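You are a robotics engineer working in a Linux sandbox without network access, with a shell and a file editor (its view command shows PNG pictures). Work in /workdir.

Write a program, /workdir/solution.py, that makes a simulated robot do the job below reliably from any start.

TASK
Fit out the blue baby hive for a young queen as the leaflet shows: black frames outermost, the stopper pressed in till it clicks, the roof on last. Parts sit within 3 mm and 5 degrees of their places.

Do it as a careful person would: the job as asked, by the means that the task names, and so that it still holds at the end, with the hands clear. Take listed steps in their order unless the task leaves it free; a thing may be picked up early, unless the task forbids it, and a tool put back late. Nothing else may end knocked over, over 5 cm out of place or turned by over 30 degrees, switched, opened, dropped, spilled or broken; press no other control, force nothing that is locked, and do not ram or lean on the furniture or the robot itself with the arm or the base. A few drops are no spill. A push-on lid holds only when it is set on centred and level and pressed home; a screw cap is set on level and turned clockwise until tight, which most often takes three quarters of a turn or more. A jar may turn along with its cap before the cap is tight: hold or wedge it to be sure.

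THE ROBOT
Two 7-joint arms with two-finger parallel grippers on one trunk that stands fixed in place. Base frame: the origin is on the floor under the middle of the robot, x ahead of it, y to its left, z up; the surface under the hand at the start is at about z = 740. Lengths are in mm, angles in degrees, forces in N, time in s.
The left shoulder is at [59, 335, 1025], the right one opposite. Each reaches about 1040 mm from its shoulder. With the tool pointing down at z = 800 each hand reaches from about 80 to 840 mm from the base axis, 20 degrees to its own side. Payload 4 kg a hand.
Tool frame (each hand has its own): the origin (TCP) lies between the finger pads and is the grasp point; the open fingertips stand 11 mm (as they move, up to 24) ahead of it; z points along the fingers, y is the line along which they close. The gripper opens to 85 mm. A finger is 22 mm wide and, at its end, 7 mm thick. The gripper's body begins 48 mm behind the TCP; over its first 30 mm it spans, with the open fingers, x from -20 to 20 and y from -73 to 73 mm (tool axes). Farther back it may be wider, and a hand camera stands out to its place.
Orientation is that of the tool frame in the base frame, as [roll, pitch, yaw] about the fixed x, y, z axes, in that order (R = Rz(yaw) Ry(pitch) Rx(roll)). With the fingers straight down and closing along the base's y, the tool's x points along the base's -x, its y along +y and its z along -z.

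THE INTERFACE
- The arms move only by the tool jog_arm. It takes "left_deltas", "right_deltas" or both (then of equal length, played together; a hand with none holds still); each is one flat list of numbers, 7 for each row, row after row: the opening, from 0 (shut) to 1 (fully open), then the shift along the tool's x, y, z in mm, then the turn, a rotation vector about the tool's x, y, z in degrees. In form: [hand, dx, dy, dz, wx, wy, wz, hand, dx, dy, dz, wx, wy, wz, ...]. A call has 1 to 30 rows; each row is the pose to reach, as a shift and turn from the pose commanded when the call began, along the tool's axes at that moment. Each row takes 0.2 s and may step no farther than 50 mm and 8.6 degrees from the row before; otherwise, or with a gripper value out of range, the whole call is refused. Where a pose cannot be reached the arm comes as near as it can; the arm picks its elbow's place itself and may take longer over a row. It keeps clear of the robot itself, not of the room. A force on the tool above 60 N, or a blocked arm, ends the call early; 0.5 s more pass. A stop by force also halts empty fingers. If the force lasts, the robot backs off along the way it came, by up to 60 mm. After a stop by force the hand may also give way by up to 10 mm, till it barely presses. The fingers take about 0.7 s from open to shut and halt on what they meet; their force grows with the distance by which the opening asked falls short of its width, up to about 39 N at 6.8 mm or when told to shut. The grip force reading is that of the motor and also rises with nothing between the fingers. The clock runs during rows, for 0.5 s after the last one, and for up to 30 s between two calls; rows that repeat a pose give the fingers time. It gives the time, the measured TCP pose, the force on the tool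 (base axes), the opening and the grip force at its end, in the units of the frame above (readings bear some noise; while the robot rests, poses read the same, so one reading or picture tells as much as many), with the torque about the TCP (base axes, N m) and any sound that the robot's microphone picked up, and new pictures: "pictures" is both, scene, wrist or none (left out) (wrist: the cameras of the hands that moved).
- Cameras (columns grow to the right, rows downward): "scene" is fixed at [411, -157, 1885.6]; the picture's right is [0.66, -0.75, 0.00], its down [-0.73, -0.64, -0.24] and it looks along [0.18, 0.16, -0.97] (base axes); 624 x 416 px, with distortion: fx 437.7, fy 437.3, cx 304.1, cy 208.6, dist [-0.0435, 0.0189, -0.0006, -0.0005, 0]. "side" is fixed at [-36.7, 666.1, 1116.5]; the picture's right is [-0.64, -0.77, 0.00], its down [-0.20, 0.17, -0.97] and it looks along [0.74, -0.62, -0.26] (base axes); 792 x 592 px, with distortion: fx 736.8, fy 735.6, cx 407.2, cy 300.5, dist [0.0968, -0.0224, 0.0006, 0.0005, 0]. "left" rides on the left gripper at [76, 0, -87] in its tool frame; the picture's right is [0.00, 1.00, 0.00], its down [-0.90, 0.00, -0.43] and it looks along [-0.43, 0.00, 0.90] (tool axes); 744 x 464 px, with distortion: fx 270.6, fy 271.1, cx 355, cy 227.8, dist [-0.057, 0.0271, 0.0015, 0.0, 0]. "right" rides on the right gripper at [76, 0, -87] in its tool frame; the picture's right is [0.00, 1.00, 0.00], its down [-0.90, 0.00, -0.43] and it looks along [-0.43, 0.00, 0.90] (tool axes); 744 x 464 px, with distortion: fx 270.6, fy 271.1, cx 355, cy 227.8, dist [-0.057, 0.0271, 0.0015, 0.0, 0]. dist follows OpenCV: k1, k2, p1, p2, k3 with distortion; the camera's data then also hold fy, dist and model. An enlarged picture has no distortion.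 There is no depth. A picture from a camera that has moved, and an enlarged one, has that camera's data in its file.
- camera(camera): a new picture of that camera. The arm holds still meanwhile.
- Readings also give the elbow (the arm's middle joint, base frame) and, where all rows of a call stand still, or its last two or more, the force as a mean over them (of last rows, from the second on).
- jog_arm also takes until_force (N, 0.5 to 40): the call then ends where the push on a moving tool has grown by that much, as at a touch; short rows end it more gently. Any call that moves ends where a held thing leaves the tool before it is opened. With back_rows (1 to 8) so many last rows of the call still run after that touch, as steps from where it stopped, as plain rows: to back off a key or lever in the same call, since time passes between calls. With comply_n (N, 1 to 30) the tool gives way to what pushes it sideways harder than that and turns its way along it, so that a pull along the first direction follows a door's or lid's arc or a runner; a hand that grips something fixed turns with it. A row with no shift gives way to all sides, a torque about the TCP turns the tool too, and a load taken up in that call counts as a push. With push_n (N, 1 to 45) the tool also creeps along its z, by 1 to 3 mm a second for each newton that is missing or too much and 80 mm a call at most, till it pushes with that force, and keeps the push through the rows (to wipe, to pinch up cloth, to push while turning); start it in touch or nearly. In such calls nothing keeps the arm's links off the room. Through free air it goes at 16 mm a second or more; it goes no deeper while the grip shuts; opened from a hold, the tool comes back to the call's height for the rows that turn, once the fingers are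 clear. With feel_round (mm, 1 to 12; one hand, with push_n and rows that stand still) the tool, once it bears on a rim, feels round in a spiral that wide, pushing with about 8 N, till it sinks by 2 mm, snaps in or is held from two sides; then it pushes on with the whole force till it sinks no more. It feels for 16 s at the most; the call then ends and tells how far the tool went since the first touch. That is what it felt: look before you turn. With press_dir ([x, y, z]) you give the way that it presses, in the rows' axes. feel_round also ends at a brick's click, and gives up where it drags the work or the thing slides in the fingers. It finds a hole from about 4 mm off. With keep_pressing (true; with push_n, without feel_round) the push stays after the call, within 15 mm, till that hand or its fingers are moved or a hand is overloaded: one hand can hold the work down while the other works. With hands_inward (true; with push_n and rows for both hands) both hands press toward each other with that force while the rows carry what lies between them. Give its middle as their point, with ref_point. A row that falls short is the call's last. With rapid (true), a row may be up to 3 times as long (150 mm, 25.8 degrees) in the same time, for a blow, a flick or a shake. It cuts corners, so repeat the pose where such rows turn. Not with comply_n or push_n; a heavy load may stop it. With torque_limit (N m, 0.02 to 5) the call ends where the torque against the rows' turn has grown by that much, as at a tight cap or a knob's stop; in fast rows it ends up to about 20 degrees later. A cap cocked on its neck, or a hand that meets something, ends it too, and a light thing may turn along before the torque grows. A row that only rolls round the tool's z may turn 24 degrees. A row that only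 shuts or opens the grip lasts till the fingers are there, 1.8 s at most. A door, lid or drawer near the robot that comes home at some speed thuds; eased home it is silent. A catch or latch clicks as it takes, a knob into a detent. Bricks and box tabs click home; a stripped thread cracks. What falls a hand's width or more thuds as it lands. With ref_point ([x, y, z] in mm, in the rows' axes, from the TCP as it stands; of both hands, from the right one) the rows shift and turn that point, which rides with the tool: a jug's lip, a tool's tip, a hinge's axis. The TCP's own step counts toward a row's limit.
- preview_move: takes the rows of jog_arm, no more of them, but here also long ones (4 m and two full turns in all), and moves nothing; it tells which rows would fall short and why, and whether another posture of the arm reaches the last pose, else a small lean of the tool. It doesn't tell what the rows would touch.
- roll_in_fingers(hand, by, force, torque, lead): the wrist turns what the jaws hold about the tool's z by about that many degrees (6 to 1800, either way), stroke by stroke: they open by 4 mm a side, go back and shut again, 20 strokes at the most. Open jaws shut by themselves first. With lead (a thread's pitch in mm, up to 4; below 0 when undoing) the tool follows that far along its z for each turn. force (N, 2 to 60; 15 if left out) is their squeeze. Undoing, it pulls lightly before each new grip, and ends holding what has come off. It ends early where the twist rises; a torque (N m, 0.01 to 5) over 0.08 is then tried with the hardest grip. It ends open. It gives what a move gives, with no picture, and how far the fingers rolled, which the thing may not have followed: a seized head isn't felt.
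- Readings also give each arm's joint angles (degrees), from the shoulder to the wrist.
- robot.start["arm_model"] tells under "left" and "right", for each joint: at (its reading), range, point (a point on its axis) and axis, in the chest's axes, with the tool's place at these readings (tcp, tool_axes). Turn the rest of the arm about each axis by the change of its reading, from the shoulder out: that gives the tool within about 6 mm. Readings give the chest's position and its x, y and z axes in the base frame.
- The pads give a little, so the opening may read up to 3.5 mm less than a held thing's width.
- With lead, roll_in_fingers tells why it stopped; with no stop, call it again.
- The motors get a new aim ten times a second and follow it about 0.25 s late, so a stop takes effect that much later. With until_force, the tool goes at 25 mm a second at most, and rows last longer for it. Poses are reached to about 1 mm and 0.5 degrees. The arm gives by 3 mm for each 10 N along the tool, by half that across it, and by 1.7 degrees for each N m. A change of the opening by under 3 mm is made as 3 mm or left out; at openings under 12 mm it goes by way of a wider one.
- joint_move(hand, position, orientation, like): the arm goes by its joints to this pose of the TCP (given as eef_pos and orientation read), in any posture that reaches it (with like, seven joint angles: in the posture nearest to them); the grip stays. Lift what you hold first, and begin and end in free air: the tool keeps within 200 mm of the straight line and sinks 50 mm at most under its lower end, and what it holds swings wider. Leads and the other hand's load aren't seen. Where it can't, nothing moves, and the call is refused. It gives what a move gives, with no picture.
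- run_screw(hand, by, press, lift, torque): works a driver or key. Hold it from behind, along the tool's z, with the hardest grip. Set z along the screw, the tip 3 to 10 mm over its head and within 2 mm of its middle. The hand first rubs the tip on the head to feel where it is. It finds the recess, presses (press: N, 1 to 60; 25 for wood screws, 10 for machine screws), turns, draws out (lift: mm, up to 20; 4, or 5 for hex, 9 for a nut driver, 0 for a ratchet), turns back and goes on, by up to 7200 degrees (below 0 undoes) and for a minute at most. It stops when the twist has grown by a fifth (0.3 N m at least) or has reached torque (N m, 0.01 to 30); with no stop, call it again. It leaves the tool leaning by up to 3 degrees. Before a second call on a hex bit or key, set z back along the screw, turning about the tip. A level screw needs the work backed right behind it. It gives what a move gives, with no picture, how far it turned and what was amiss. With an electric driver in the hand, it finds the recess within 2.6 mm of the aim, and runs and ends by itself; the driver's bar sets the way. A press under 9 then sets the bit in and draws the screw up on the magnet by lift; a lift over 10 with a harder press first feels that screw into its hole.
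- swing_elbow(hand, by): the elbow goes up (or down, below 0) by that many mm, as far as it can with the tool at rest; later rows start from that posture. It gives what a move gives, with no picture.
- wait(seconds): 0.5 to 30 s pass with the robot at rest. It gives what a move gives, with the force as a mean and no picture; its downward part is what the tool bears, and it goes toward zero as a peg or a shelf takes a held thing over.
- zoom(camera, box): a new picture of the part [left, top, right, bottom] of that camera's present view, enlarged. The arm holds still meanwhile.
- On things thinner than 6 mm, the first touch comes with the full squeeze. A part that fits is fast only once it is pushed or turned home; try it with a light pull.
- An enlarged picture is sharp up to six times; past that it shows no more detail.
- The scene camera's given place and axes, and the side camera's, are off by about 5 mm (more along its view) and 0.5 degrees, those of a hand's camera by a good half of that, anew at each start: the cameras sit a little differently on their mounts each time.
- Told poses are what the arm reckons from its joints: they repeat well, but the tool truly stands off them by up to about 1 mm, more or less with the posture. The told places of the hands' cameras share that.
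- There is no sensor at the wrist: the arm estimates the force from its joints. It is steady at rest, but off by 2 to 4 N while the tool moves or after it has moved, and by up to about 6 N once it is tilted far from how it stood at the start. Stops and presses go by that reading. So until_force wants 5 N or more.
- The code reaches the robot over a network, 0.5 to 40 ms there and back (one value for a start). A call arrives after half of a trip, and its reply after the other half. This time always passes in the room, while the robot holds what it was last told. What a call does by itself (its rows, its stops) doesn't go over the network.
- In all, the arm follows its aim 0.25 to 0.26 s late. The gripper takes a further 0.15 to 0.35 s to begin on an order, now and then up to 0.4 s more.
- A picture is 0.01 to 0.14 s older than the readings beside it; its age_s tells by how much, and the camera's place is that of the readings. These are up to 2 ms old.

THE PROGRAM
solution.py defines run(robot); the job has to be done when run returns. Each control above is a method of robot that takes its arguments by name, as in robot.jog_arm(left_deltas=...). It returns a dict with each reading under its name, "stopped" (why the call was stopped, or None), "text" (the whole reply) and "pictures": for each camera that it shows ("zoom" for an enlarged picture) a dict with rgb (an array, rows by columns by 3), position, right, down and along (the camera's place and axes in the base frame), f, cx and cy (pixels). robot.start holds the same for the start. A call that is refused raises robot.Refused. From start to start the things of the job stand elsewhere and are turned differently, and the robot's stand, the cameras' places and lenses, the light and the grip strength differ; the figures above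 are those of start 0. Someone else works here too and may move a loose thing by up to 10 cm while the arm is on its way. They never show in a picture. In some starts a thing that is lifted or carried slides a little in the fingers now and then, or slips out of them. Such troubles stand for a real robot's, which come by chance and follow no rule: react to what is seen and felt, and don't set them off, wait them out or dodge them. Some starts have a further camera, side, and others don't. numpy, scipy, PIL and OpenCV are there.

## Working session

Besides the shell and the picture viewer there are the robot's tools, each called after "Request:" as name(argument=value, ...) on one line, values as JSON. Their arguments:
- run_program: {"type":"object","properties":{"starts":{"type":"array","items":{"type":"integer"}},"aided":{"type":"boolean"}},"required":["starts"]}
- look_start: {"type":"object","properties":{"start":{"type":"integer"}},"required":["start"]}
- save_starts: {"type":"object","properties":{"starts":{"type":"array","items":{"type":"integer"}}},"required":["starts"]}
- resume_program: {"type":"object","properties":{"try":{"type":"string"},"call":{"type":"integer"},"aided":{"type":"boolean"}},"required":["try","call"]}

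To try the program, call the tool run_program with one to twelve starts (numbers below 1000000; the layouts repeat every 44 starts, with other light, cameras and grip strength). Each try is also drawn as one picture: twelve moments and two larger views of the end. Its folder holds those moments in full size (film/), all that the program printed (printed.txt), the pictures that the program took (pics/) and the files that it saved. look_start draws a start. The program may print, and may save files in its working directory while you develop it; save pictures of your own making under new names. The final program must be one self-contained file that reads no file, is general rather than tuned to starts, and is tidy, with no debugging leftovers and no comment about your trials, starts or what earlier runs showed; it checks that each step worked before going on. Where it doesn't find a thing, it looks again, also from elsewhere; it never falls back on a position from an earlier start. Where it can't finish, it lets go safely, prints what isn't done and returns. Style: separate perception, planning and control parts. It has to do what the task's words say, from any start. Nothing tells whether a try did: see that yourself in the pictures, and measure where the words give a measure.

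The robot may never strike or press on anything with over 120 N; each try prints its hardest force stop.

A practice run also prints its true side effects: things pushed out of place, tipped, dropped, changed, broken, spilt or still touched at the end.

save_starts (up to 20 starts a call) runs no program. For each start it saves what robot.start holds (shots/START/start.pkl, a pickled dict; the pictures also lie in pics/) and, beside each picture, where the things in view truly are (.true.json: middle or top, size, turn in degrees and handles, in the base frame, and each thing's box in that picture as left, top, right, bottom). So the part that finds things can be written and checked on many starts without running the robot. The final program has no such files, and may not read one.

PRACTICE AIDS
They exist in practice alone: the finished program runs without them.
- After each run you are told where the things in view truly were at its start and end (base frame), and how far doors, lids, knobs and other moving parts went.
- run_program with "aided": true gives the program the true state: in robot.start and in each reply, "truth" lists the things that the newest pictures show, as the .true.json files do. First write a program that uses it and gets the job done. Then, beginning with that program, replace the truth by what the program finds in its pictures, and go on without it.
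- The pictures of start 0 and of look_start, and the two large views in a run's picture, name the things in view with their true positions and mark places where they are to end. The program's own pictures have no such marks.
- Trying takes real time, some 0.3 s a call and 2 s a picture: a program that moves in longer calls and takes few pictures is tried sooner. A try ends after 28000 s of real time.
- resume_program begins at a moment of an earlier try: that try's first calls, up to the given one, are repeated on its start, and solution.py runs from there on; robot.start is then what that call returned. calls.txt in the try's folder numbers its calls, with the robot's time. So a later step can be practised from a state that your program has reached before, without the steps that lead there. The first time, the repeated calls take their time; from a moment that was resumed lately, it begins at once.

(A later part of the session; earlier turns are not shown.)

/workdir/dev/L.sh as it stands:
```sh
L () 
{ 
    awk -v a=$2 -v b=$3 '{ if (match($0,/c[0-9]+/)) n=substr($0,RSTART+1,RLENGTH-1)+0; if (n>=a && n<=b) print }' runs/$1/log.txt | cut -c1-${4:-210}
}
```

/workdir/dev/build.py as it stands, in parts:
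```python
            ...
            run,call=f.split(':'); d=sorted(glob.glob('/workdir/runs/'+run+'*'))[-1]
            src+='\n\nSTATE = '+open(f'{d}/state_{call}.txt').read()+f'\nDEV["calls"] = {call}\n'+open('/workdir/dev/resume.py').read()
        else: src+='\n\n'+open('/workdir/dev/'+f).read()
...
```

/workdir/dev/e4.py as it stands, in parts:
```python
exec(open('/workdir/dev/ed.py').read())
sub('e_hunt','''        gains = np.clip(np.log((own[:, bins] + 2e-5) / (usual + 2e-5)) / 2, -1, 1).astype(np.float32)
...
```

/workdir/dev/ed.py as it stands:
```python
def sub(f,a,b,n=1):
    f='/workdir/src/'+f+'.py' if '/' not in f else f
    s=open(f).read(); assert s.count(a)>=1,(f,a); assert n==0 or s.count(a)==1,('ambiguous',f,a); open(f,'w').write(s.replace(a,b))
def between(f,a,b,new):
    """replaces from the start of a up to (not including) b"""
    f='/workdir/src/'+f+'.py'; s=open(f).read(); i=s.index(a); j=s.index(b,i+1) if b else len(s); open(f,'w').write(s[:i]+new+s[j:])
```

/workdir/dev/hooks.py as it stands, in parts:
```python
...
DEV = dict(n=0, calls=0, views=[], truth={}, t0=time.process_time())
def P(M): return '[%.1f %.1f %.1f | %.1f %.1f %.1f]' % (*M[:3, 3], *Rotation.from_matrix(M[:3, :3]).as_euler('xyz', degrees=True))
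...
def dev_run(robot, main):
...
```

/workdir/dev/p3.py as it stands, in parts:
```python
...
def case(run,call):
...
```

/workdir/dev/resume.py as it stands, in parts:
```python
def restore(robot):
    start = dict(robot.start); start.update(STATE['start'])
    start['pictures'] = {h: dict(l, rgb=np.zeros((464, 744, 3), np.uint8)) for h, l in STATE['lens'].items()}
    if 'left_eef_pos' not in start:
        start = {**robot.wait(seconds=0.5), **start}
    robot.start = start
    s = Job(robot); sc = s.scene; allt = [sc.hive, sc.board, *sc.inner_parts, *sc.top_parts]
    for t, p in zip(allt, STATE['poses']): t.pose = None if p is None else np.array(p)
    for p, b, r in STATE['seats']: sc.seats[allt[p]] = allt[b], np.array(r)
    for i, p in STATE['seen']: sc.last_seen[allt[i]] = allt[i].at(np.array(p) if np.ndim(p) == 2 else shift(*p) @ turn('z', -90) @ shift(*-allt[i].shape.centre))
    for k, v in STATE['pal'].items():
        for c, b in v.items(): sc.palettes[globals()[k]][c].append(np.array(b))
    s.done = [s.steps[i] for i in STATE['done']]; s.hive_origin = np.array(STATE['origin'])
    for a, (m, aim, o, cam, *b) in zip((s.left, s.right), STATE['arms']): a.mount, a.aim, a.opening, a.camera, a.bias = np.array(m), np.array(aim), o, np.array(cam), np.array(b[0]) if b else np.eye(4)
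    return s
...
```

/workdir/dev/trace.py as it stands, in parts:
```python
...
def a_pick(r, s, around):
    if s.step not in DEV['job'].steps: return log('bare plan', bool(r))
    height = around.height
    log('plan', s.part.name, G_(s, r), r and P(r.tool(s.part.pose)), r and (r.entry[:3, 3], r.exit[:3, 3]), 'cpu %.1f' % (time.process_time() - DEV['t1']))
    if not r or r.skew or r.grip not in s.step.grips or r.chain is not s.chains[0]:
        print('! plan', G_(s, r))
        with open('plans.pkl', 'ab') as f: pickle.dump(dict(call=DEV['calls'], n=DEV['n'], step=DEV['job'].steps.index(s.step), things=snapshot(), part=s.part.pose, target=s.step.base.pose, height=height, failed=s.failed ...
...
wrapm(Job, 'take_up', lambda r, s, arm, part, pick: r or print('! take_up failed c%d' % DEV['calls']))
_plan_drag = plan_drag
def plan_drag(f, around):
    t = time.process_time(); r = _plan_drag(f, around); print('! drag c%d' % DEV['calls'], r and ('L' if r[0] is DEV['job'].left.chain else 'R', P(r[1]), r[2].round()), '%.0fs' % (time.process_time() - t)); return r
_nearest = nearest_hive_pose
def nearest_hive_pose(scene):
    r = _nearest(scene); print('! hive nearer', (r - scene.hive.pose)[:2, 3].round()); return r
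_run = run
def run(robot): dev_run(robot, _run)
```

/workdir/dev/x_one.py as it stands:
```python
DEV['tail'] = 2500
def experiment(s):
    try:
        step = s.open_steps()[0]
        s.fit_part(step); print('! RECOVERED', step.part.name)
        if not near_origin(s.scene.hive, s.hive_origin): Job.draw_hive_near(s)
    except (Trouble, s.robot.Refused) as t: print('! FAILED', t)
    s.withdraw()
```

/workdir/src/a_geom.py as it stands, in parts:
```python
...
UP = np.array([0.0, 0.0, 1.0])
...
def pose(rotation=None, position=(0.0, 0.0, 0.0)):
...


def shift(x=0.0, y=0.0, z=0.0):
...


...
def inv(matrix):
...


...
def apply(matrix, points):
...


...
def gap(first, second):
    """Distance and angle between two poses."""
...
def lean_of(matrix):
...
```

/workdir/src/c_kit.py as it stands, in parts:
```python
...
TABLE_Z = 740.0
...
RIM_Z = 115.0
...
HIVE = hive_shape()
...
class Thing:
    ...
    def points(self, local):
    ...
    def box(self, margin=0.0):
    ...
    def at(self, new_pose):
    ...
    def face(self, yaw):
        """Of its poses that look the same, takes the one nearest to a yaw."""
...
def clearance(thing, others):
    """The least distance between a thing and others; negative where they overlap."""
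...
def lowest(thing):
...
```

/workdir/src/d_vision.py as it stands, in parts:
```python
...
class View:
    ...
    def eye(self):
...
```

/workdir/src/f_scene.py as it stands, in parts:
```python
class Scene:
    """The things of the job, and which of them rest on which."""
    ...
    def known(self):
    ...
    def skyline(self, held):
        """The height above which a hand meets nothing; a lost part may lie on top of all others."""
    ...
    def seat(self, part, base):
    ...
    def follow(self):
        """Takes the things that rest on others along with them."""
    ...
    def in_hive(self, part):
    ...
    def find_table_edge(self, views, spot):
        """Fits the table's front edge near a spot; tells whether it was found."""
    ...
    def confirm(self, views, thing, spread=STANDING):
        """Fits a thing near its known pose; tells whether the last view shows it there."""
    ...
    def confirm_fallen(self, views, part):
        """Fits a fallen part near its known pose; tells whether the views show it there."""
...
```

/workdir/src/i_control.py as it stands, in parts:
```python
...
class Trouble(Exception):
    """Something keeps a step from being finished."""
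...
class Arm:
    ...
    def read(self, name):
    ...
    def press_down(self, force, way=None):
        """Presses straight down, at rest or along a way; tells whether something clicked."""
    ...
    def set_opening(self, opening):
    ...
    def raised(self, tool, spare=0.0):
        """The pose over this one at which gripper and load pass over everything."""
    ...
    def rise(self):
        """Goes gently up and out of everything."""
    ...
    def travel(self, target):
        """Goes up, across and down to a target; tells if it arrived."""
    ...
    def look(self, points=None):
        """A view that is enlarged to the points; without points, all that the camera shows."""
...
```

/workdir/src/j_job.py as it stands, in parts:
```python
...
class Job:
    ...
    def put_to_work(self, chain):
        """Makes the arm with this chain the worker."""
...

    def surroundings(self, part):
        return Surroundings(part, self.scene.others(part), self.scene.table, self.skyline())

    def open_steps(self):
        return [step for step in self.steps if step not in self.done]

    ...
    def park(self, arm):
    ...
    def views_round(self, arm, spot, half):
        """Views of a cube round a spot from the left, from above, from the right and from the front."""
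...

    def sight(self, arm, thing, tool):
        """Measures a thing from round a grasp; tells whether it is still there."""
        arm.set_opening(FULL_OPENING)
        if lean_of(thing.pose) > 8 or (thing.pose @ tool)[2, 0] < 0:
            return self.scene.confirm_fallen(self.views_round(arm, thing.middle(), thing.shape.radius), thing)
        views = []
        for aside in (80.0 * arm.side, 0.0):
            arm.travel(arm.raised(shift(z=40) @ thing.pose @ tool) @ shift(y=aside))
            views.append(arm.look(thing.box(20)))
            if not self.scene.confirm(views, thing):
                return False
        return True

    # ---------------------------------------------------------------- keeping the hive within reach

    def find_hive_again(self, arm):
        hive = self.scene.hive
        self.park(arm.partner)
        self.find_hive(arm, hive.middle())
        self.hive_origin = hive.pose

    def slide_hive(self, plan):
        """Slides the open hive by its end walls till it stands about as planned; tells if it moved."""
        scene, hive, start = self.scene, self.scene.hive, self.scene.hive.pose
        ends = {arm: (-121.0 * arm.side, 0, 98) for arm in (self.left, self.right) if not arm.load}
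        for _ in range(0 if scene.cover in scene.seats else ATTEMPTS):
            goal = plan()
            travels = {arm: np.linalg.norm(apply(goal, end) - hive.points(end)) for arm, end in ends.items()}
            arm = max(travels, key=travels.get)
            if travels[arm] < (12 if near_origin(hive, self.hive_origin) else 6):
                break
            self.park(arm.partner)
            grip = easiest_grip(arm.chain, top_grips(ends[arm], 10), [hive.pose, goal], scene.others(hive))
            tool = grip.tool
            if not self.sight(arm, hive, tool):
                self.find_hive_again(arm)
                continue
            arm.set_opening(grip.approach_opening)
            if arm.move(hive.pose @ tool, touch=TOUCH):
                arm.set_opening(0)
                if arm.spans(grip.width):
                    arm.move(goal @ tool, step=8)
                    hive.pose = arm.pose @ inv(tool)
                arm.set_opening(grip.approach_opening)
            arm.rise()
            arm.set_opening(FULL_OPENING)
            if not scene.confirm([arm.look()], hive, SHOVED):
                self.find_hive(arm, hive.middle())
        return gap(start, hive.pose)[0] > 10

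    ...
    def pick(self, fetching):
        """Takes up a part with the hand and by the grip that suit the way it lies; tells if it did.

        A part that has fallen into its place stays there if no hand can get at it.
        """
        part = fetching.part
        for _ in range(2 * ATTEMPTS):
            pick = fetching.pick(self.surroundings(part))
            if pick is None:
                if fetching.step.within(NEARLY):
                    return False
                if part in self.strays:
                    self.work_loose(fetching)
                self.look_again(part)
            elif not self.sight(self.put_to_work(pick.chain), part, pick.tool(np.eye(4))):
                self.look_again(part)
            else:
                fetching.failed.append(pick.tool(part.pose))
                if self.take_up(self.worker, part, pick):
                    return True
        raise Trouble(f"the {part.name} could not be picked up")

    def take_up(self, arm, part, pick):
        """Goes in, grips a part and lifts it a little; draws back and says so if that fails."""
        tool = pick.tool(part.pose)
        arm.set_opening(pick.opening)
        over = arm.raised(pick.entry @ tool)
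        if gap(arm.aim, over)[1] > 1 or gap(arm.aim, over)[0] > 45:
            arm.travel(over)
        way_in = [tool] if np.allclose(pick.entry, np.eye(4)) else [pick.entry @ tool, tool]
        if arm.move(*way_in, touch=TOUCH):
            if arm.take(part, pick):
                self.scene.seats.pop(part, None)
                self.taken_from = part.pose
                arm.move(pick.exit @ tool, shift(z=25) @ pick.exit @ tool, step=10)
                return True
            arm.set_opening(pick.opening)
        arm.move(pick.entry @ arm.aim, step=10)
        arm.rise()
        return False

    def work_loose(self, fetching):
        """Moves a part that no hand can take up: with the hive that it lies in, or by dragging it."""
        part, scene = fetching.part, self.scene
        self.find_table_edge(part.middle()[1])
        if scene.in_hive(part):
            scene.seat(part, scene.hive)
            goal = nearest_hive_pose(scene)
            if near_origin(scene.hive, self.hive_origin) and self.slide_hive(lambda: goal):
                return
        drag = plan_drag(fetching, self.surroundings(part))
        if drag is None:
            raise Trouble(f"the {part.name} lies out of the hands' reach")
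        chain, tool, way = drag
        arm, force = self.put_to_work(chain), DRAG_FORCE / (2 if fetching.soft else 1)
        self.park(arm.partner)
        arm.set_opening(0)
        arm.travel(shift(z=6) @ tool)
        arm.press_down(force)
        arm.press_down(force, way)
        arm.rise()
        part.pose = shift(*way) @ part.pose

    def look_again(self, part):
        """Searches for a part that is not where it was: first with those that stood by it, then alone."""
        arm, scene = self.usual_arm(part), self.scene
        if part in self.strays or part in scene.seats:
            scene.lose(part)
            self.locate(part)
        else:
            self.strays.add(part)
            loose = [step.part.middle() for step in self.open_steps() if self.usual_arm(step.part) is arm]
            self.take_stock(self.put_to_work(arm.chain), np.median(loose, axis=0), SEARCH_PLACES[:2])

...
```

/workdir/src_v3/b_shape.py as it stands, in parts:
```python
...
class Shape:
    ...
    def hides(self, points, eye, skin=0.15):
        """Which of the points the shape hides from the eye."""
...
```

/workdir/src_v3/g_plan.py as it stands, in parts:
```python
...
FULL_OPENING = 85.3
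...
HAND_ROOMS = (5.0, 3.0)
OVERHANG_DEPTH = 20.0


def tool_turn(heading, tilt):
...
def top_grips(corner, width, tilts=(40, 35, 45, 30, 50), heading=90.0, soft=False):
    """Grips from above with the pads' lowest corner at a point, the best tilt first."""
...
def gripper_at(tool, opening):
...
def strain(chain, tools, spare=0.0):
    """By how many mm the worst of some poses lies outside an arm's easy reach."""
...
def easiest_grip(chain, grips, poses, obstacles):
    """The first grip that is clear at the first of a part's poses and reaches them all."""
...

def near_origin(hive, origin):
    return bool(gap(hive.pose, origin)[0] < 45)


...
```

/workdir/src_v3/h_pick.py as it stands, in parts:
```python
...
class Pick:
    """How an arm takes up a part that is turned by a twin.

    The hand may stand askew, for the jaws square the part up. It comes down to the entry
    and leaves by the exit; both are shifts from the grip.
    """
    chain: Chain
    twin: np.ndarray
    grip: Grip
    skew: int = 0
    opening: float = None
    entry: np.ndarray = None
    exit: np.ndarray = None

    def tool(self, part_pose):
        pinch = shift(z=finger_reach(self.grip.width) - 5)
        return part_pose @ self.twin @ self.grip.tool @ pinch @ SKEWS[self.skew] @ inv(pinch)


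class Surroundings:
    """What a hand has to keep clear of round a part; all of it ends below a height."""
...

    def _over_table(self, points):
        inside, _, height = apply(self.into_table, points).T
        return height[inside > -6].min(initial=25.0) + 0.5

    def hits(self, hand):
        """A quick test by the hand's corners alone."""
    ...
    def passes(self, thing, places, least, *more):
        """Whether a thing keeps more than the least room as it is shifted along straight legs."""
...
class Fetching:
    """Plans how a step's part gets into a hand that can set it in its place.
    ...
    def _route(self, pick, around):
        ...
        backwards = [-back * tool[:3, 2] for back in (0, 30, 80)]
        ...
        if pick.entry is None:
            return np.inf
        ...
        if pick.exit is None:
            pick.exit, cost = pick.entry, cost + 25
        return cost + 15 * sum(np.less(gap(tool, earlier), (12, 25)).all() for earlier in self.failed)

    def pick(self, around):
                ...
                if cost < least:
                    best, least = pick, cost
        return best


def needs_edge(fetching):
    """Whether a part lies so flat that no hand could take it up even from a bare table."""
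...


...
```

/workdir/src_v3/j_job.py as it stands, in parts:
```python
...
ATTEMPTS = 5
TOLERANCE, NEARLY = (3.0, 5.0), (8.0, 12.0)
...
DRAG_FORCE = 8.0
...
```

```bash
cd /workdir; cat > dev/e5.py <<'E'
exec(open('/workdir/dev/ed.py').read())
between('g_plan','\n\ndef nearest_hive_pose',None,'''

def hive_moves(scene):
    """Poses, aside or nearer to the robot, to which the hive can be slid for a while."""
    hive, others = scene.hive, scene.others(scene.hive)
    room = min(clearance(hive, others) - 1, 8)

    def clear(ahead, aside):
        halfway, moved = (hive.at(shift(share * ahead, share * aside) @ hive.pose) for share in (0.5, 1))
        on_table = apply(inv(scene.table.pose), moved.box())[:, 0].min() > 0
        return on_table and min(clearance(halfway, others), clearance(moved, others)) > room

    for aside in (0, -30, 30):
        aheads = [ahead for ahead in range(0, -111, -10) if np.hypot(ahead, aside) > 25 and clear(ahead, aside)]
        for ahead in sorted({*aheads[::5], *aheads[-1:]}):
            yield shift(ahead, aside) @ hive.pose
''')
sub('g_plan','OVERHANG_DEPTH = 20.0\n','OVERHANG_DEPTH = 20.0\nNO_PICK = 1000.0\n')
sub('h_pick','''    exit: np.ndarray = None
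''','''    exit: np.ndarray = None
    cost: float = NO_PICK
''')
sub('h_pick','''    def _over_table(self''','''    @classmethod
    def within(cls, scene, part):
        return cls(part, scene.others(part), scene.table, scene.skyline([]))

    def _over_table(self''')
sub('h_pick','return cost + 15 * sum(np.less','return cost + 8 * sum(np.less')
sub('h_pick','''                    best, least = pick, cost
''','''                    best, least = replace(pick, cost=cost), cost
''')
between('h_pick','def needs_edge',None,'''def cost_after(fetching, scene, thing, new_pose):
    """What the best pick would cost once a thing, and what rests on it, has been moved."""
    old_pose, thing.pose = thing.pose, new_pose
    scene.follow()
    pick = Fetching(fetching.step, fetching.chains).pick(Surroundings.within(scene, fetching.part))
    thing.pose = old_pose
    scene.follow()
    return pick.cost if pick else NO_PICK


def plan_room(fetching, scene):
    """What a pick costs after the most helpful slide of the hive, and the hive's pose then.

    For a part in or behind the hive, a nearer hive helps even if no pick comes of it at once.
    """
    hive, part = scene.hive, fetching.part
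    x, y, _ = apply(inv(hive.pose), part.middle())
    beside = abs(x) - HIVE.high[0] - part.shape.radius
    options = [(np.inf, None)]
    for goal in hive_moves(scene) if beside < 60 and scene.cover not in scene.seats else ():
        cost, way = cost_after(fetching, scene, hive, goal), (goal - hive.pose)[:3, 3]
        if cost < NO_PICK:
            options.append((cost + 0.05 * np.linalg.norm(way), goal))
        elif beside < 0 and y > HIVE.low[1] and way[0] < -25:
            options.append((cost + way[0] + abs(way[1]) / 5, goal))
    return min(options, key=itemgetter(0))


def needs_edge(fetching):
    """Whether a part lies so flat that no hand could take it up even from a bare table."""
    part = fetching.part
    alone = part.at(shift(*((620, 0, TABLE_Z) - np.r_[part.middle()[:2], lowest(part)])) @ part.pose)
    bare = Surroundings(alone, [], Scene().table, TABLE_Z + RIM_Z)
    return Fetching(replace(fetching.step, part=alone), fetching.chains).pick(bare) is None


def drag_ways(part, around, to_edge):
    """Clear shifts that take a part into the open or part way over the table's edge, the best first."""
    middle, least = part.middle(), min(around.room(part), 0.0) - 1.5
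    edges = np.concatenate([thing.points(thing.shape.edge) for thing in around.things])
    walls = cKDTree(edges[edges[:, 2] > lowest(part) + 12, :2])
    depth = apply(around.into_table, middle)[0]
    depths = np.r_[np.arange(OVERHANG_DEPTH if to_edge else 60, depth + 40, 12), depth]
    ways = np.array([(goal - depth, aside, 0) for goal in depths for aside in range(-150, 151, 15)])
    costs = ((0.9 if to_edge else 0.3) * ways[:, 0] + 0.1 * np.linalg.norm(ways, axis=1)
             - np.minimum(walls.query((middle + ways @ around.into_table[:3, :3])[:, :2])[0], 110))
    for way in ways[np.argsort(costs)] @ around.into_table[:3, :3]:
        if np.linalg.norm(way) > 12 and around.passes(part, [middle, middle + way], least):
            yield way


def pressing_hands(part, around):
    """Shut hands that stand just over a part's level faces, those near its middle first."""
    shape, above = part.shape, apply(inv(part.pose), part.middle() + 1e4 * UP)
    level = shape.face_normal @ part.pose[2, :3] > 0.75
    spots = part.points(shape.face[level & ~shape.hides(shape.face, above)])
    spots = spots[np.argsort(np.linalg.norm((spots - part.points(shape.face.mean(0)))[:, :2], axis=1))]
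    for spot, heading in product(np.r_[spots[:2], spots[4:60:8]], sorted(range(-90, 91, 15), key=abs)):
        for grip in top_grips(spot, 0, (30, 40, 20, 50, 10, 0), heading):
            hand = gripper_at(shift(z=2) @ grip.tool, 0)
            if not around.hits(hand) and around.room(hand, part) > 0.5:
                yield hand


@dataclass
class Drag:
    """An arm, the pose at which its shut fingers press on a part, and the way they take it."""
    chain: Chain
    tool: np.ndarray
    way: np.ndarray


def plan_drag(fetching, scene):
    """What a pick costs after the most helpful drag of the part, and that drag."""
    part = fetching.part
    around = Surroundings.within(scene, part)
    hands = list(pressing_hands(part, around))

    def drag_along(way):
        for hand, chain in product(hands, fetching.chains):
            tools, start = [hand.pose, shift(*way) @ hand.pose], hand.pose[:3, 3]
            top = raised(chain, hand.pose, [hand], around.height)[:3, 3]
            if (strain(chain, tools) < 8 and not around.hits(hand.at(tools[1]))
                    and all(around.passes(hand, [start, end], 0.5) for end in (start + way, top))):
                return Drag(chain, shift(z=-2) @ hand.pose, way)
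        return None

    options = []
    for way in islice(drag_ways(part, around, needs_edge(fetching)), 60):
        if len(options) < 8 and all(np.linalg.norm(way - drag.way) > 20 for _, drag in options):
            drag = drag_along(way)
            if drag:
                cost = cost_after(fetching, scene, part, shift(*way) @ part.pose)
                options.append((cost + 2 * len(options), drag))
    return min(options, key=itemgetter(0), default=(np.inf, None))
''')
between('j_job','    def surroundings(self','    def open_steps','')
between('j_job','    def sight(self','    # ---------------------------------------------------------------- keeping','''    def sight(self, arm, thing, tool):
        """Measures a thing from round a grasp, a fallen one from all sides; tells if it is still there."""
        arm.set_opening(FULL_OPENING)
        if lean_of(thing.pose) < 8 and (thing.pose @ tool)[2, 0] > 0:
            views = []
            for aside in (80.0 * arm.side, 0.0):
                arm.travel(arm.raised(shift(z=40) @ thing.pose @ tool) @ shift(y=aside))
                views.append(arm.look(thing.box(20)))
                if not self.scene.confirm(views, thing):
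                    break
            else:
                return True
        return thing in self.strays and self.scene.confirm_fallen(
            self.views_round(arm, thing.middle(), thing.shape.radius), thing)

''')
between('j_job','    def slide_hive','            if not self.sight(arm, hive','''    def slide_hive(self, plan):
        """Slides the open hive by its end walls till it stands about as planned; tells if it moved."""
        scene, hive, start = self.scene, self.scene.hive, self.scene.hive.pose
        for _ in range(0 if scene.cover in scene.seats else ATTEMPTS):
            goal = plan()
            grips = {arm: wall_grip(scene, arm.chain, arm.side, goal) for arm in (self.left, self.right)}
            travels = {arm: gap(goal @ grip.tool, hive.pose @ grip.tool)[0]
                       for arm, grip in grips.items() if grip and not arm.load}
            arm = max(travels, key=travels.get, default=None)
            if travels.get(arm, 0) < (12 if near_origin(hive, self.hive_origin) else 6):
                break
            self.park(arm.partner)
            grip, tool = grips[arm], grips[arm].tool
''')
sub('g_plan','''def near_origin(''','''def wall_grip(scene, chain, side, goal):
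    """A grip by which an arm can slide the hive by the end wall on its side; None if there is no room."""
    hive = scene.hive
    obstacles = [thing for thing in scene.known() if thing is not hive]
    grips = top_grips((-121.0 * side, 0, 98), 10) + top_grips((-121.0 * side, 0, 108.5), 10, (15, 25, 35, 45))
    grip = easiest_grip(chain, grips, [hive.pose, goal], obstacles)
    return grip if clearance(gripper_at(hive.pose @ grip.tool, grip.approach_opening), obstacles) > 0 else None


def near_origin(''')
between('j_job','        part = fetching.part\n        for _ in range(2 * ATTEMPTS)','    def take_up','''        part, misses = fetching.part, 0
        for _ in range(2 * ATTEMPTS):
            pick = fetching.pick(Surroundings.within(self.scene, part))
            if pick is None and fetching.step.within(NEARLY):
                return False
            if part in self.strays and (pick is None or misses > 1):
                if not self.work_loose(fetching) and pick is None:
                    raise Trouble(f"the {part.name} lies out of the hands' reach")
                misses = 0
            elif pick and self.sight(self.put_to_work(pick.chain), part, pick.tool(np.eye(4))):
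                fetching.failed.append(pick.tool(part.pose))
                if self.take_up(self.worker, part, pick):
                    return True
                misses += 1
            self.look_again(part)
        raise Trouble(f"the {part.name} could not be picked up")

''')
between('j_job','    def work_loose','    def look_again','''    def work_loose(self, fetching):
        """Makes a part easier to get at, by sliding the hive or by dragging it; tells if it did."""
        part, scene = fetching.part, self.scene
        self.find_table_edge(part.middle()[1])
        scene.seats.pop(part, None)
        drag_cost, drag = plan_drag(fetching, scene)
        if scene.in_hive(part):
            scene.seat(part, scene.hive)
        slide_cost, goal = plan_room(fetching, scene)
        if slide_cost < drag_cost and self.slide_hive(lambda: goal):
            return True
        if drag is None:
            return False
        arm, force = self.put_to_work(drag.chain), DRAG_FORCE / (2 if fetching.soft else 1)
        self.park(arm.partner)
        arm.set_opening(0)
        if arm.travel(shift(z=6) @ drag.tool):
            arm.press_down(force)
            arm.press_down(force, drag.way)
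            part.pose = shift(*drag.way) @ part.pose
        arm.rise()
        return True

''')
T='/workdir/dev/trace.py'
s=open(T).read(); i=s.index('_plan_drag = plan_drag')
s=s[:i]+'''_plan_drag = plan_drag
def plan_drag(f, scene):
    t = time.process_time(); c, r = _plan_drag(f, scene); print('! drag c%d' % DEV['calls'], '%.0f' % c, r and ('L' if r.chain is DEV['job'].left.chain else 'R', P(r.tool), r.way.round()), '%.0fs' % (time.process_time() - t)); return c, r
_plan_room = plan_room
def plan_room(f, scene):
    t = time.process_time(); c, r = _plan_room(f, scene); print('! room %.0f' % c, r is not None and (r - scene.hive.pose)[:2, 3].round(), '%.0fs' % (time.process_time() - t)); return c, r
_cost_after = cost_after
def cost_after(*a):
    DEV['whatif'] = True; r = _cost_after(*a); DEV['whatif'] = False; return r
_run = run
def run(robot): dev_run(robot, _run)
'''
s=s.replace("if s.step not in DEV['job'].steps: return","if DEV.get('whatif') or s.step not in DEV['job'].steps: return")
open(T,'w').write(s)
E
python3 dev/e5.py; cat > dev/p6.py <<'E'
"""p6.py run:call ... : replays work_loose planning"""
exec(open('/workdir/dev/p3.py').read().split("\nif __name__")[0])
for arg in sys.argv[1:]:
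  run,ids=arg.split(':')
  for call in map(int,ids.split(',')):
    sc,F,p,C=case(run,call)
    if sc.table.pose[0,3]==0: sc.table.pose=shift(499,0,740)
    for t in sc.inner_parts:
        if t is not F.part and t.pose is not None and sc.in_hive(t): sc.seat(t,sc.hive)
    for k in range(3):
        t0=time.time(); dc,d=plan_drag(F,sc); t1=time.time()
        if sc.in_hive(F.part): sc.seat(F.part,sc.hive)
        rc,g=plan_room(F,sc)
        print(run,call,F.part.name,F.part.middle().round(),'drag %.0f'%dc,d and (P(d.tool),d.way.round()),'room %.0f'%rc,g is not None and (g-sc.hive.pose)[:2,3].round(),g is not None and [(lambda x: x and P(x.tool))(wall_grip(sc,C[h],s,g)) for h,s in (('left',1),('right',-1))],'%.0fs %.0fs'%(t1-t0,time.time()-t1),flush=True)
        if rc<dc: sc.hive.pose=g; sc.follow(); sc.seats.pop(F.part,None)
        elif d: sc.seats.pop(F.part,None); F.part.pose=shift(*d.way)@F.part.pose
        if min(rc,dc)<500 or min(rc,dc)==np.inf: break
E
export OMP_NUM_THREADS=1 OPENBLAS_NUM_THREADS=1; (python3 dev/p6.py 025_start7:225 > h_a.txt 2>&1 &) ; python3 dev/p6.py 025_start9:638,960; cat h_a.txt; grep -n 'plan None' -A1 runs/0{22,23,24}*/log.txt runs/025_start4/log.txt | cut -c1-150 | head -20
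```

```text
025_start9 638 comb frame [746. 121. 782.] drag 0 ('[750.7 116.6 851.1 | 180.0 -20.0 0.0]', array([-187.,   15.,    0.])) room 4 [-50. -30.] ['[-121.0 4.4 134.5 | 180.0 -15.0 90.0]', '[121.0 4.4 134.5 | 180.0 -15.0 90.0]'] 13s 4s
025_start9 960 comb frame [843.  28. 749.] drag 1000 ('[873.3 33.1 782.0 | 180.0 -50.0 60.0]', array([ 16., -60.,   0.])) room 890 [-110.    0.] ['[-121.0 4.4 134.5 | 180.0 -15.0 90.0]', '[121.0 4.4 134.5 | 180.0 -15.0 90.0]'] 12s 7s
025_start9 960 comb frame [843.  28. 749.] drag 102 ('[843.6 26.6 781.9 | 180.0 -30.0 0.0]', array([-68., -60.,   0.])) room inf False False 16s 2s
025_start7 225 fondant block [685. -67. 761.] drag 79 ('[700.9 -51.6 797.0 | 180.0 -10.0 0.0]', array([18., 45.,  0.])) room 900 [-100.    0.] ['[-121.0 -7.0 123.5 | 180.0 -40.0 90.0]', '[121.0 4.4 134.5 | 180.0 -15.0 90.0]'] 16s 20s
runs/023_start0/log.txt:42:! plan None
runs/023_start0/log.txt-43-   .c161 jog_a l t365 [389.8, 161.6, 1013.3] w 85.3 0.0 F [0.3, -1.8, -1.7] q [96, -12, 55, 125, 29, 42, -41]   
--
runs/025_start4/log.txt:133:! plan None
runs/025_start4/log.txt-134-   .c111 jog_a l t255 [441.1, 212.2, 1013.1] w 84.8 0.0 F [-0.3, -0.5, 1.4] q [26, -1, 6, 120, 6, 36, -11]   
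--
runs/025_start4/log.txt:1180:! plan None
runs/025_start4/log.txt-1181-   .c1044 jog_a l t2248 [396.8, 142.9, 1013.4] w 85.1 0.2 F [0.5, -0.7, 1.6] q [-38, 34, -106, 120, 59, 65, -73]   
```

```bash
cd /workdir; cat > dev/e6.py <<'E'
exec(open('/workdir/dev/ed.py').read())
sub('h_pick','''    """Shut hands that stand just over a part's level faces, those near its middle first."""''','''    """Shut hands just over a part's level faces, those near its middle first; none where it would tip."""''')
sub('h_pick','''    spots = spots[np.argsort(''','''    spots = spots[spots[:, 2] < lowest(part) + 45]
    spots = spots[np.argsort(''')
open('/workdir/dev/build.py','w').write('''"""python3 dev/build.py [extra.py ...] [RUN:CALL ...] : concatenates src + dev hooks into solution.py; 'final' for no hooks"""
import sys,glob
src=''.join(open(f).read() for f in sorted(glob.glob('/workdir/src/[a-z]_*.py')))
states=[]
if sys.argv[1:]!=['final']:
    for f in ['hooks.py']+sys.argv[1:]:
        if ':' in f:
            run,call=f.split(':'); d=sorted(glob.glob('/workdir/runs/'+run+'*'))[-1]
            states.append('(%s, %s)'%(call,open(f'{d}/state_{call}.txt').read()))
        else: src+='\\n\\n'+open('/workdir/dev/'+f).read()
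if states: src+='\\n\\nSTATES = ['+',\\n'.join(states)+']\\n'+open('/workdir/dev/resume.py').read()
open('/workdir/solution.py','w').write(src)
compile(src,'solution.py','exec'); print(len(src.splitlines()),'lines')
''')
sub('/workdir/dev/resume.py','''def restore(robot):
    start = dict(robot.start); start.update(STATE['start'])
''','''def restore(robot):
    start = dict(robot.start)
    if 'left_eef_pos' not in start: start = {**robot.wait(seconds=0.5), **start}
    DEV['calls'], STATE = min(STATES, key=lambda s: sum(np.linalg.norm(np.array(a[1])[:3, 3] - start[h + '_eef_pos']) for a, h in zip(s[1]['arms'], ('left', 'right'))))
    start.update(STATE['start'])
''')
E
python3 dev/e6.py; ls runs/025_start{9,7,4}/state_* | tr '\n' ' '; grep '^!' runs/025_start4/log.txt | cut -c1-160 | head -70
```

```text
runs/025_start4/state_1008.txt runs/025_start4/state_1055.txt runs/025_start4/state_1169.txt runs/025_start4/state_1207.txt runs/025_start4/state_1219.txt runs/025_start4/state_122.txt runs/025_start4/state_1329.txt runs/025_start4/state_1348.txt runs/025_start4/state_1453.txt runs/025_start4/state_1496.txt runs/025_start4/state_1532.txt runs/025_start4/state_1544.txt runs/025_start4/state_1628.txt runs/025_start4/state_385.txt runs/025_start4/state_406.txt runs/025_start4/state_478.txt runs/025_start4/state_506.txt runs/025_start4/state_590.txt runs/025_start4/state_608.txt runs/025_start4/state_62.txt runs/025_start4/state_660.txt runs/025_start4/state_766.txt runs/025_start4/state_778.txt runs/025_start4/state_80.txt runs/025_start4/state_853.txt runs/025_start4/state_912.txt runs/025_start4/state_996.txt runs/025_start7/state_1284.txt runs/025_start7/state_1372.txt runs/025_start7/state_138.txt runs/025_start7/state_1478.txt runs/025_start7/state_1616.txt runs/025_start7/state_1730.txt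 runs/025_start7/state_1748.txt runs/025_start7/state_177.txt runs/025_start7/state_1793.txt runs/025_start7/state_194.txt runs/025_start7/state_1980.txt runs/025_start7/state_2070.txt runs/025_start7/state_2254.txt runs/025_start7/state_2451.txt runs/025_start7/state_2488.txt runs/025_start7/state_2522.txt runs/025_start7/state_2534.txt runs/025_start7/state_2640.txt runs/025_start7/state_2714.txt runs/025_start7/state_2827.txt runs/025_start7/state_291.txt runs/025_start7/state_2938.txt runs/025_start7/state_3049.txt runs/025_start7/state_3166.txt runs/025_start7/state_3187.txt runs/025_start7/state_330.txt runs/025_start7/state_368.txt runs/025_start7/state_406.txt runs/025_start7/state_444.txt runs/025_start7/state_482.txt runs/025_start7/state_520.txt runs/025_start7/state_558.txt runs/025_start7/state_596.txt runs/025_start7/state_62.txt runs/025_start7/state_634.txt runs/025_start7/state_677.txt runs/025_start7/state_940.txt runs/025_start7/state_959.txt runs/025_start7/state_99.txt runs/025_start9/state_1012.txt runs/025_start9/state_1051.txt runs/025_start9/state_1094.txt runs/025_start9/state_1106.txt runs/025_start9/state_1215.txt runs/025_start9/state_1235.txt runs/025_start9/state_1302.txt runs/025_start9/state_1348.txt runs/025_start9/state_1360.txt runs/025_start9/state_222.txt runs/025_start9/state_242.txt runs/025_start9/state_314.txt runs/025_start9/state_353.txt runs/025_start9/state_367.txt runs/025_start9/state_445.txt runs/025_start9/state_475.txt runs/025_start9/state_487.txt runs/025_start9/state_590.txt runs/025_start9/state_60.txt runs/025_start9/state_609.txt runs/025_start9/state_669.txt runs/025_start9/state_701.txt runs/025_start9/state_730.txt runs/025_start9/state_78.txt runs/025_start9/state_787.txt runs/025_start9/state_816.txt runs/025_start9/state_845.txt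 runs/025_start9/state_911.txt runs/025_start9/state_931.txt runs/025_start9/state_974.txt ! c79 DROP queen excluder at [644. 107. 929.]
! located c110 v29 queen excluder [584. 124. 748.] lean 85 err 0.6 tilt 85
! plan None
! drag c116 ('L', '[573.5 119.3 775.6 | 180.0 -40.0 15.0]', array([-67., -75.,  -0.])) 3s
! located c148 v39 queen excluder [527.  62. 742.] lean 90 err 0.3 tilt 90
! plan R any w4.0 ax0 cost 9.7 skew10 open26
! take_up failed c172
! plan L any w4.0 ax0 cost 8.2 skew5 open26
! take_up failed c198
! plan R any w4.0 ax0 cost 9.4 skew10 open26
! take_up failed c224
! plan L any w4.0 ax0 cost 9.9 skew5 open26
! take_up failed c251
! plan R any w4.0 ax0 cost 9.9 skew10 open26
! take_up failed c277
! plan L any w4.0 ax0 cost 9.4 skew10 open26
! take_up failed c304
! plan R any w4.0 ax0 cost 18.4 skew10 open26
! take_up failed c330
! plan L any w4.0 ax0 cost 13.4 skew5 open26
! take_up failed c357
! plan L any w4.0 ax0 cost 18.4 skew5 open26
! take_up failed c381
! c381 the queen excluder could not be picked up
! SKIPPING queen excluder
! c405 DROP feeder at [650.  88. 929.]
! located c433 v87 feeder [628. 108. 788.] lean 0 err 0.5 tilt 0
! RECOVERED feeder
! stock again c482 left
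! c505 DROP fondant block at [574. 176. 916.]
! located c536 v115 fondant block [569. 184. 785.] lean 180 err 1.2 tilt 0
! RECOVERED fondant block
! c607 DROP fondant block at [644. 162. 917.]
! located c635 v140 fondant block [686. 210. 759.] lean 90 err 0.9 tilt 90
! plan R any w35.0 ax1 cost 13.1 skew0 open49
! c659 the fondant block slipped out of the fingers
! located c686 v152 fondant block [635. 172. 760.] lean 89 err 2.0 tilt 90
! plan R any w35.0 ax1 cost 4.6 skew0 open49
! meet c711 v157 w21.0 ax0
! RECOVERED fondant block
! c777 DROP black frame at [732. 225. 923.]
! located c805 v180 black frame [758. 253. 848.] lean 46 err 0.9 tilt 46
! plan L own w18.0 ax0 cost 2.0 skew5 open40
! RECOVERED black frame
! take_up failed c863
! take_up failed c874
! plan L own w18.0 ax0 cost 0.0 skew3 open50
! take_up failed c885
! plan L own w18.0 ax0 cost 0.0 skew4 open50
! take_up failed c899
! c911 DROP comb frame at [693.  23. 924.]
! located c940 v211 comb frame [692.  23. 804.] lean 0 err 0.3 tilt 0
! plan L own w18.0 ax0 cost 1.5 skew10 open32
! take_up failed c953
! plan L own w18.0 ax0 cost 1.0 skew2 open32
! RECOVERED comb frame
! c1007 DROP comb frame at [700.  39. 923.]
! located c1043 v236 comb frame [882.  48. 749.] lean 90 err 1.2 tilt 90
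! plan None
! drag c1049 ('L', '[865.9 57.5 781.8 | 180.0 -30.0 -45.0]', array([-12., -15.,  -0.])) 4s
! located c1096 v246 comb frame [872.  37. 749.] lean 90 err 0.7 tilt 90
! plan L any w10.6 ax2 cost 48.6 skew5 open19
! meet c1118 v251 w18.0 ax0
! RECOVERED comb frame
! c1218 DROP black frame at [749. 242. 924.]
! located c1260 v287 black frame [751. 227. 758.] lean 89 err 0.9 tilt 90
! plan L any w7.0 ax1 cost 23.8 skew0 open21
! meet c1282 v292 w18.0 ax0
! RECOVERED black frame
! c1347 DROP entrance slide at [635. 254. 907.]
```

```bash
cd /workdir; . dev/L.sh; L 025_start4 646 660 200; python3 dev/build.py trace.py x_one.py 025_start7:194 025_start4:80 025_start9:609 025_start9:931 025_start4:853
```

```text
   .c647 jog_a r t1467 [547.6, 88.0, 898.5] w 85.1 0.1 F [2.5, 0.8, 0.2] q [45, 37, 6, 118, 7, -30, -8]   
   .c648 jog_a r t1468 [547.6, 87.9, 898.0] w 85.1 0.1 F [2.4, 0.9, 0.2] q [45, 37, 6, 118, 7, -30, -8]   
c649 v144 confirm_fallen fondant block True [656.1 188.3 758.2 | 80.3 -89.4 135.4]
   .c650 jog_a r t1470 [547.5, 87.9, 898.0] w 49.3 0.0 F [2.4, 0.9, 0.1] q [45, 37, 6, 118, 7, -30, -8]   
   .c651 jog_a r t1472 [654.7, 187.6, 903.6] w 49.3 0.1 F [2.1, 0.6, 0.3] q [43, 53, 1, 56, 5, 41, -9]   
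   .c652 jog_a r t1474 [654.6, 187.4, 903.8] w 49.3 0.0 F [2.2, 0.7, 0.3] q [43, 53, 1, 56, 5, 41, -9]   
   .c653 jog_a r t1479 [654.7, 187.8, 780.5] w 49.3 0.0 F [2.2, 0.1, -0.5] q [43, 62, 2, 61, 5, 27, -11] {'until_force': 6.0}  
   .c654 jog_a r t1481 [654.8, 187.8, 780.7] w 34.7 2.1 F [2.4, -0.2, -0.3] q [43, 62, 2, 61, 5, 27, -11]   
   .c655 wait r t1482 [654.8, 187.8, 780.7] w 34.7 2.2 F [2.5, -0.1, -0.3] q [43, 62, 2, 61, 5, 27, -11]   
   .c656 wait r t1483 [654.8, 187.8, 780.7] w 34.7 1.9 F [2.5, -0.1, -0.2] q [43, 62, 2, 61, 5, 27, -11]   
   .c657 jog_a r t1487 [621.5, 164.8, 874.2] w 33.9 0.0 F [1.9, 0.6, -0.9] q [44, 50, 2, 70, 5, 31, -11]   
   .c658 wait r t1488 [621.5, 164.7, 873.9] w 33.9 0.0 F [1.9, 0.5, -0.9] q [44, 50, 2, 70, 5, 31, -11]   
   .c659 wait r t1490 [621.5, 164.7, 874.0] w 33.9 0.1 F [1.9, 0.6, -0.9] q [44, 50, 2, 70, 5, 31, -11]   
! c659 the fondant block slipped out of the fingers
the fondant block slipped out of the fingers
   .c660 jog_a r t1493 [621.1, 164.9, 980.9] w 33.9 0.1 F [1.8, 0.6, -1.1] q [44, 44, 1, 61, 5, 45, -10]   
2829 lines
```

Request:
resume_program(try="025_start7", call=194, aided=true)

```text
start 7: the program ran to its end; ended at 676 s after 131 calls; force stops 0; side effects: none; picture: runs/026_start7/film.png
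truly, at the start (base frame, mm): baby hive middle [721.0, -19.0, 797.0], turned -66.0 degrees; queen excluder middle [590.0, 351.0, 796.0], turned -91.0 degrees; feeder middle [591.0, 419.0, 796.0], turned -91.0 degrees; fondant block middle [628.0, 197.0, 784.0], turned -91.0 degrees; entrance slide middle [622.0, 279.0, 774.0], turned -91.0 degrees; fondant block middle [558.0, 197.0, 784.0], turned -91.0 degrees; vent slide middle [552.0, 280.0, 774.0], turned -91.0 degrees; foundation frame middle [748.0, 355.0, 800.0], turned -91.0 degrees; comb frame middle [748.0, 405.0, 800.0], turned -91.0 degrees; comb frame middle [746.0, 255.0, 800.0], turned -91.0 degrees; comb frame middle [746.0, 205.0, 800.0], turned -91.0 degrees; foundation frame middle [747.0, 305.0, 800.0], turned -91.0 degrees; inner cover middle [607.0, -333.0, 759.0], turned -93.0 degrees; hive roof middle [763.0, -365.0, 777.0], turned -93.0 degrees; feed hole stopper middle [600.0, -484.0, 757.0], turned -93.0 degrees; roof board middle [693.0, -362.0, 744.0], turned -93.0 degrees
truly, at the end (base frame, mm): baby hive middle [690.0, -38.0, 797.0], turned -82.0 degrees; queen excluder middle [712.0, -109.0, 798.0], turned -82.0 degrees; feeder middle [716.0, -135.0, 798.0], turned -81.0 degrees; fondant block middle [698.0, 8.0, 760.0], turned -180.0 degrees; entrance slide middle [622.0, 279.0, 774.0], turned -91.0 degrees; fondant block middle [739.0, -132.0, 790.0], turned -82.0 degrees; vent slide middle [552.0, 280.0, 774.0], turned -91.0 degrees; foundation frame middle [748.0, 355.0, 800.0], turned -91.0 degrees; comb frame middle [748.0, 405.0, 800.0], turned -91.0 degrees; comb frame middle [746.0, 255.0, 800.0], turned -91.0 degrees; comb frame middle [746.0, 205.0, 800.0],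 turned -91.0 degrees; foundation frame middle [747.0, 305.0, 800.0], turned -91.0 degrees; inner cover middle [607.0, -333.0, 759.0], turned -93.0 degrees; hive roof middle [763.0, -365.0, 777.0], turned -93.0 degrees; feed hole stopper middle [600.0, -484.0, 757.0], turned -93.0 degrees; comb board middle [669.0, 306.0, 787.0], turned -91.0 degrees
! located c231 v10 fondant block [686. -67. 760.] lean 90 err 0.8 tilt 90
! plan None
! drag c237 82 ('L', '[701.0 -51.7 796.4 | 180.0 -10.0 0.0]', array([ 8., 60., -0.])) 11s
! room 910 [-90.   0.] 19s
! located c269 v20 fondant block [693.  -8. 761.] lean 90 err 1.0 tilt 90
! plan R any w72.0 ax2 cost 7.7 skew0 open85
! meet c304 v25 w35.0 ax1
! FAILED 1.0082063305978899 is not a number from 0 to 1
! c324 the fondant block slipped out of the fingers
```

Request:
resume_program(try="025_start4", call=80, aided=true)

```text
start 4: the program ran to its end; ended at 558 s after 150 calls; force stops 0; side effects: none; picture: runs/027_start4/film.png
truly, at the start (base frame, mm): baby hive middle [710.0, -11.0, 797.0], turned -86.0 degrees; queen excluder middle [599.0, 325.0, 796.0], turned -88.0 degrees; feeder middle [597.0, 393.0, 796.0], turned -88.0 degrees; fondant block middle [643.0, 173.0, 784.0], turned -88.0 degrees; entrance slide middle [634.0, 254.0, 774.0], turned -88.0 degrees; fondant block middle [573.0, 171.0, 784.0], turned -88.0 degrees; vent slide middle [564.0, 252.0, 774.0], turned -88.0 degrees; foundation frame middle [757.0, 336.0, 800.0], turned -88.0 degrees; comb frame middle [755.0, 386.0, 800.0], turned -88.0 degrees; comb frame middle [759.0, 236.0, 800.0], turned -88.0 degrees; comb frame middle [761.0, 186.0, 800.0], turned -88.0 degrees; foundation frame middle [758.0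, 286.0, 800.0], turned -88.0 degrees; inner cover middle [597.0, -342.0, 759.0], turned -88.0 degrees; hive roof middle [756.0, -362.0, 777.0], turned -88.0 degrees; feed hole stopper middle [602.0, -493.0, 757.0], turned -88.0 degrees
truly, at the end (base frame, mm): baby hive middle [680.0, -35.0, 797.0], turned -92.0 degrees; queen excluder middle [688.0, -109.0, 798.0], turned 88.0 degrees; feeder middle [597.0, 393.0, 796.0], turned -88.0 degrees; fondant block middle [643.0, 173.0, 784.0], turned -90.0 degrees; entrance slide middle [634.0, 254.0, 774.0], turned -88.0 degrees; fondant block middle [570.0, 185.0, 784.0], turned -63.0 degrees; vent slide middle [564.0, 252.0, 774.0], turned -88.0 degrees; foundation frame middle [757.0, 336.0, 800.0], turned -88.0 degrees; comb frame middle [755.0, 386.0, 800.0], turned -88.0 degrees; comb frame middle [759.0, 236.0, 800.0], turned -88.0 degrees; comb frame middle [761.0, 186.0, 800.0], turned -88.0 degrees; foundation frame middle [758.0, 286.0, 800.0], turned -88.0 degrees; inner cover middle [597.0, -342.0, 759.0], turned -88.0 degrees; hive roof middle [756.0, -362.0, 777.0], turned -88.0 degrees; feed hole stopper middle [602.0, -493.0, 757.0], turned -88.0 degrees; roof board middle [686.0, -364.0, 744.0], turned -88.0 degrees
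! located c116 v10 queen excluder [584. 123. 748.] lean 85 err 0.6 tilt 85
! plan None
! drag c122 83 ('L', '[573.7 119.2 775.1 | 180.0 -40.0 15.0]', array([-67., -75.,  -0.])) 35s
! room inf False 4s
! located c154 v20 queen excluder [531.  64. 742.] lean 90 err 0.4 tilt 90
! plan R any w4.0 ax0 cost 9.9 skew10 open26
! meet c177 v25 w4.0 ax0
! RECOVERED queen excluder
```

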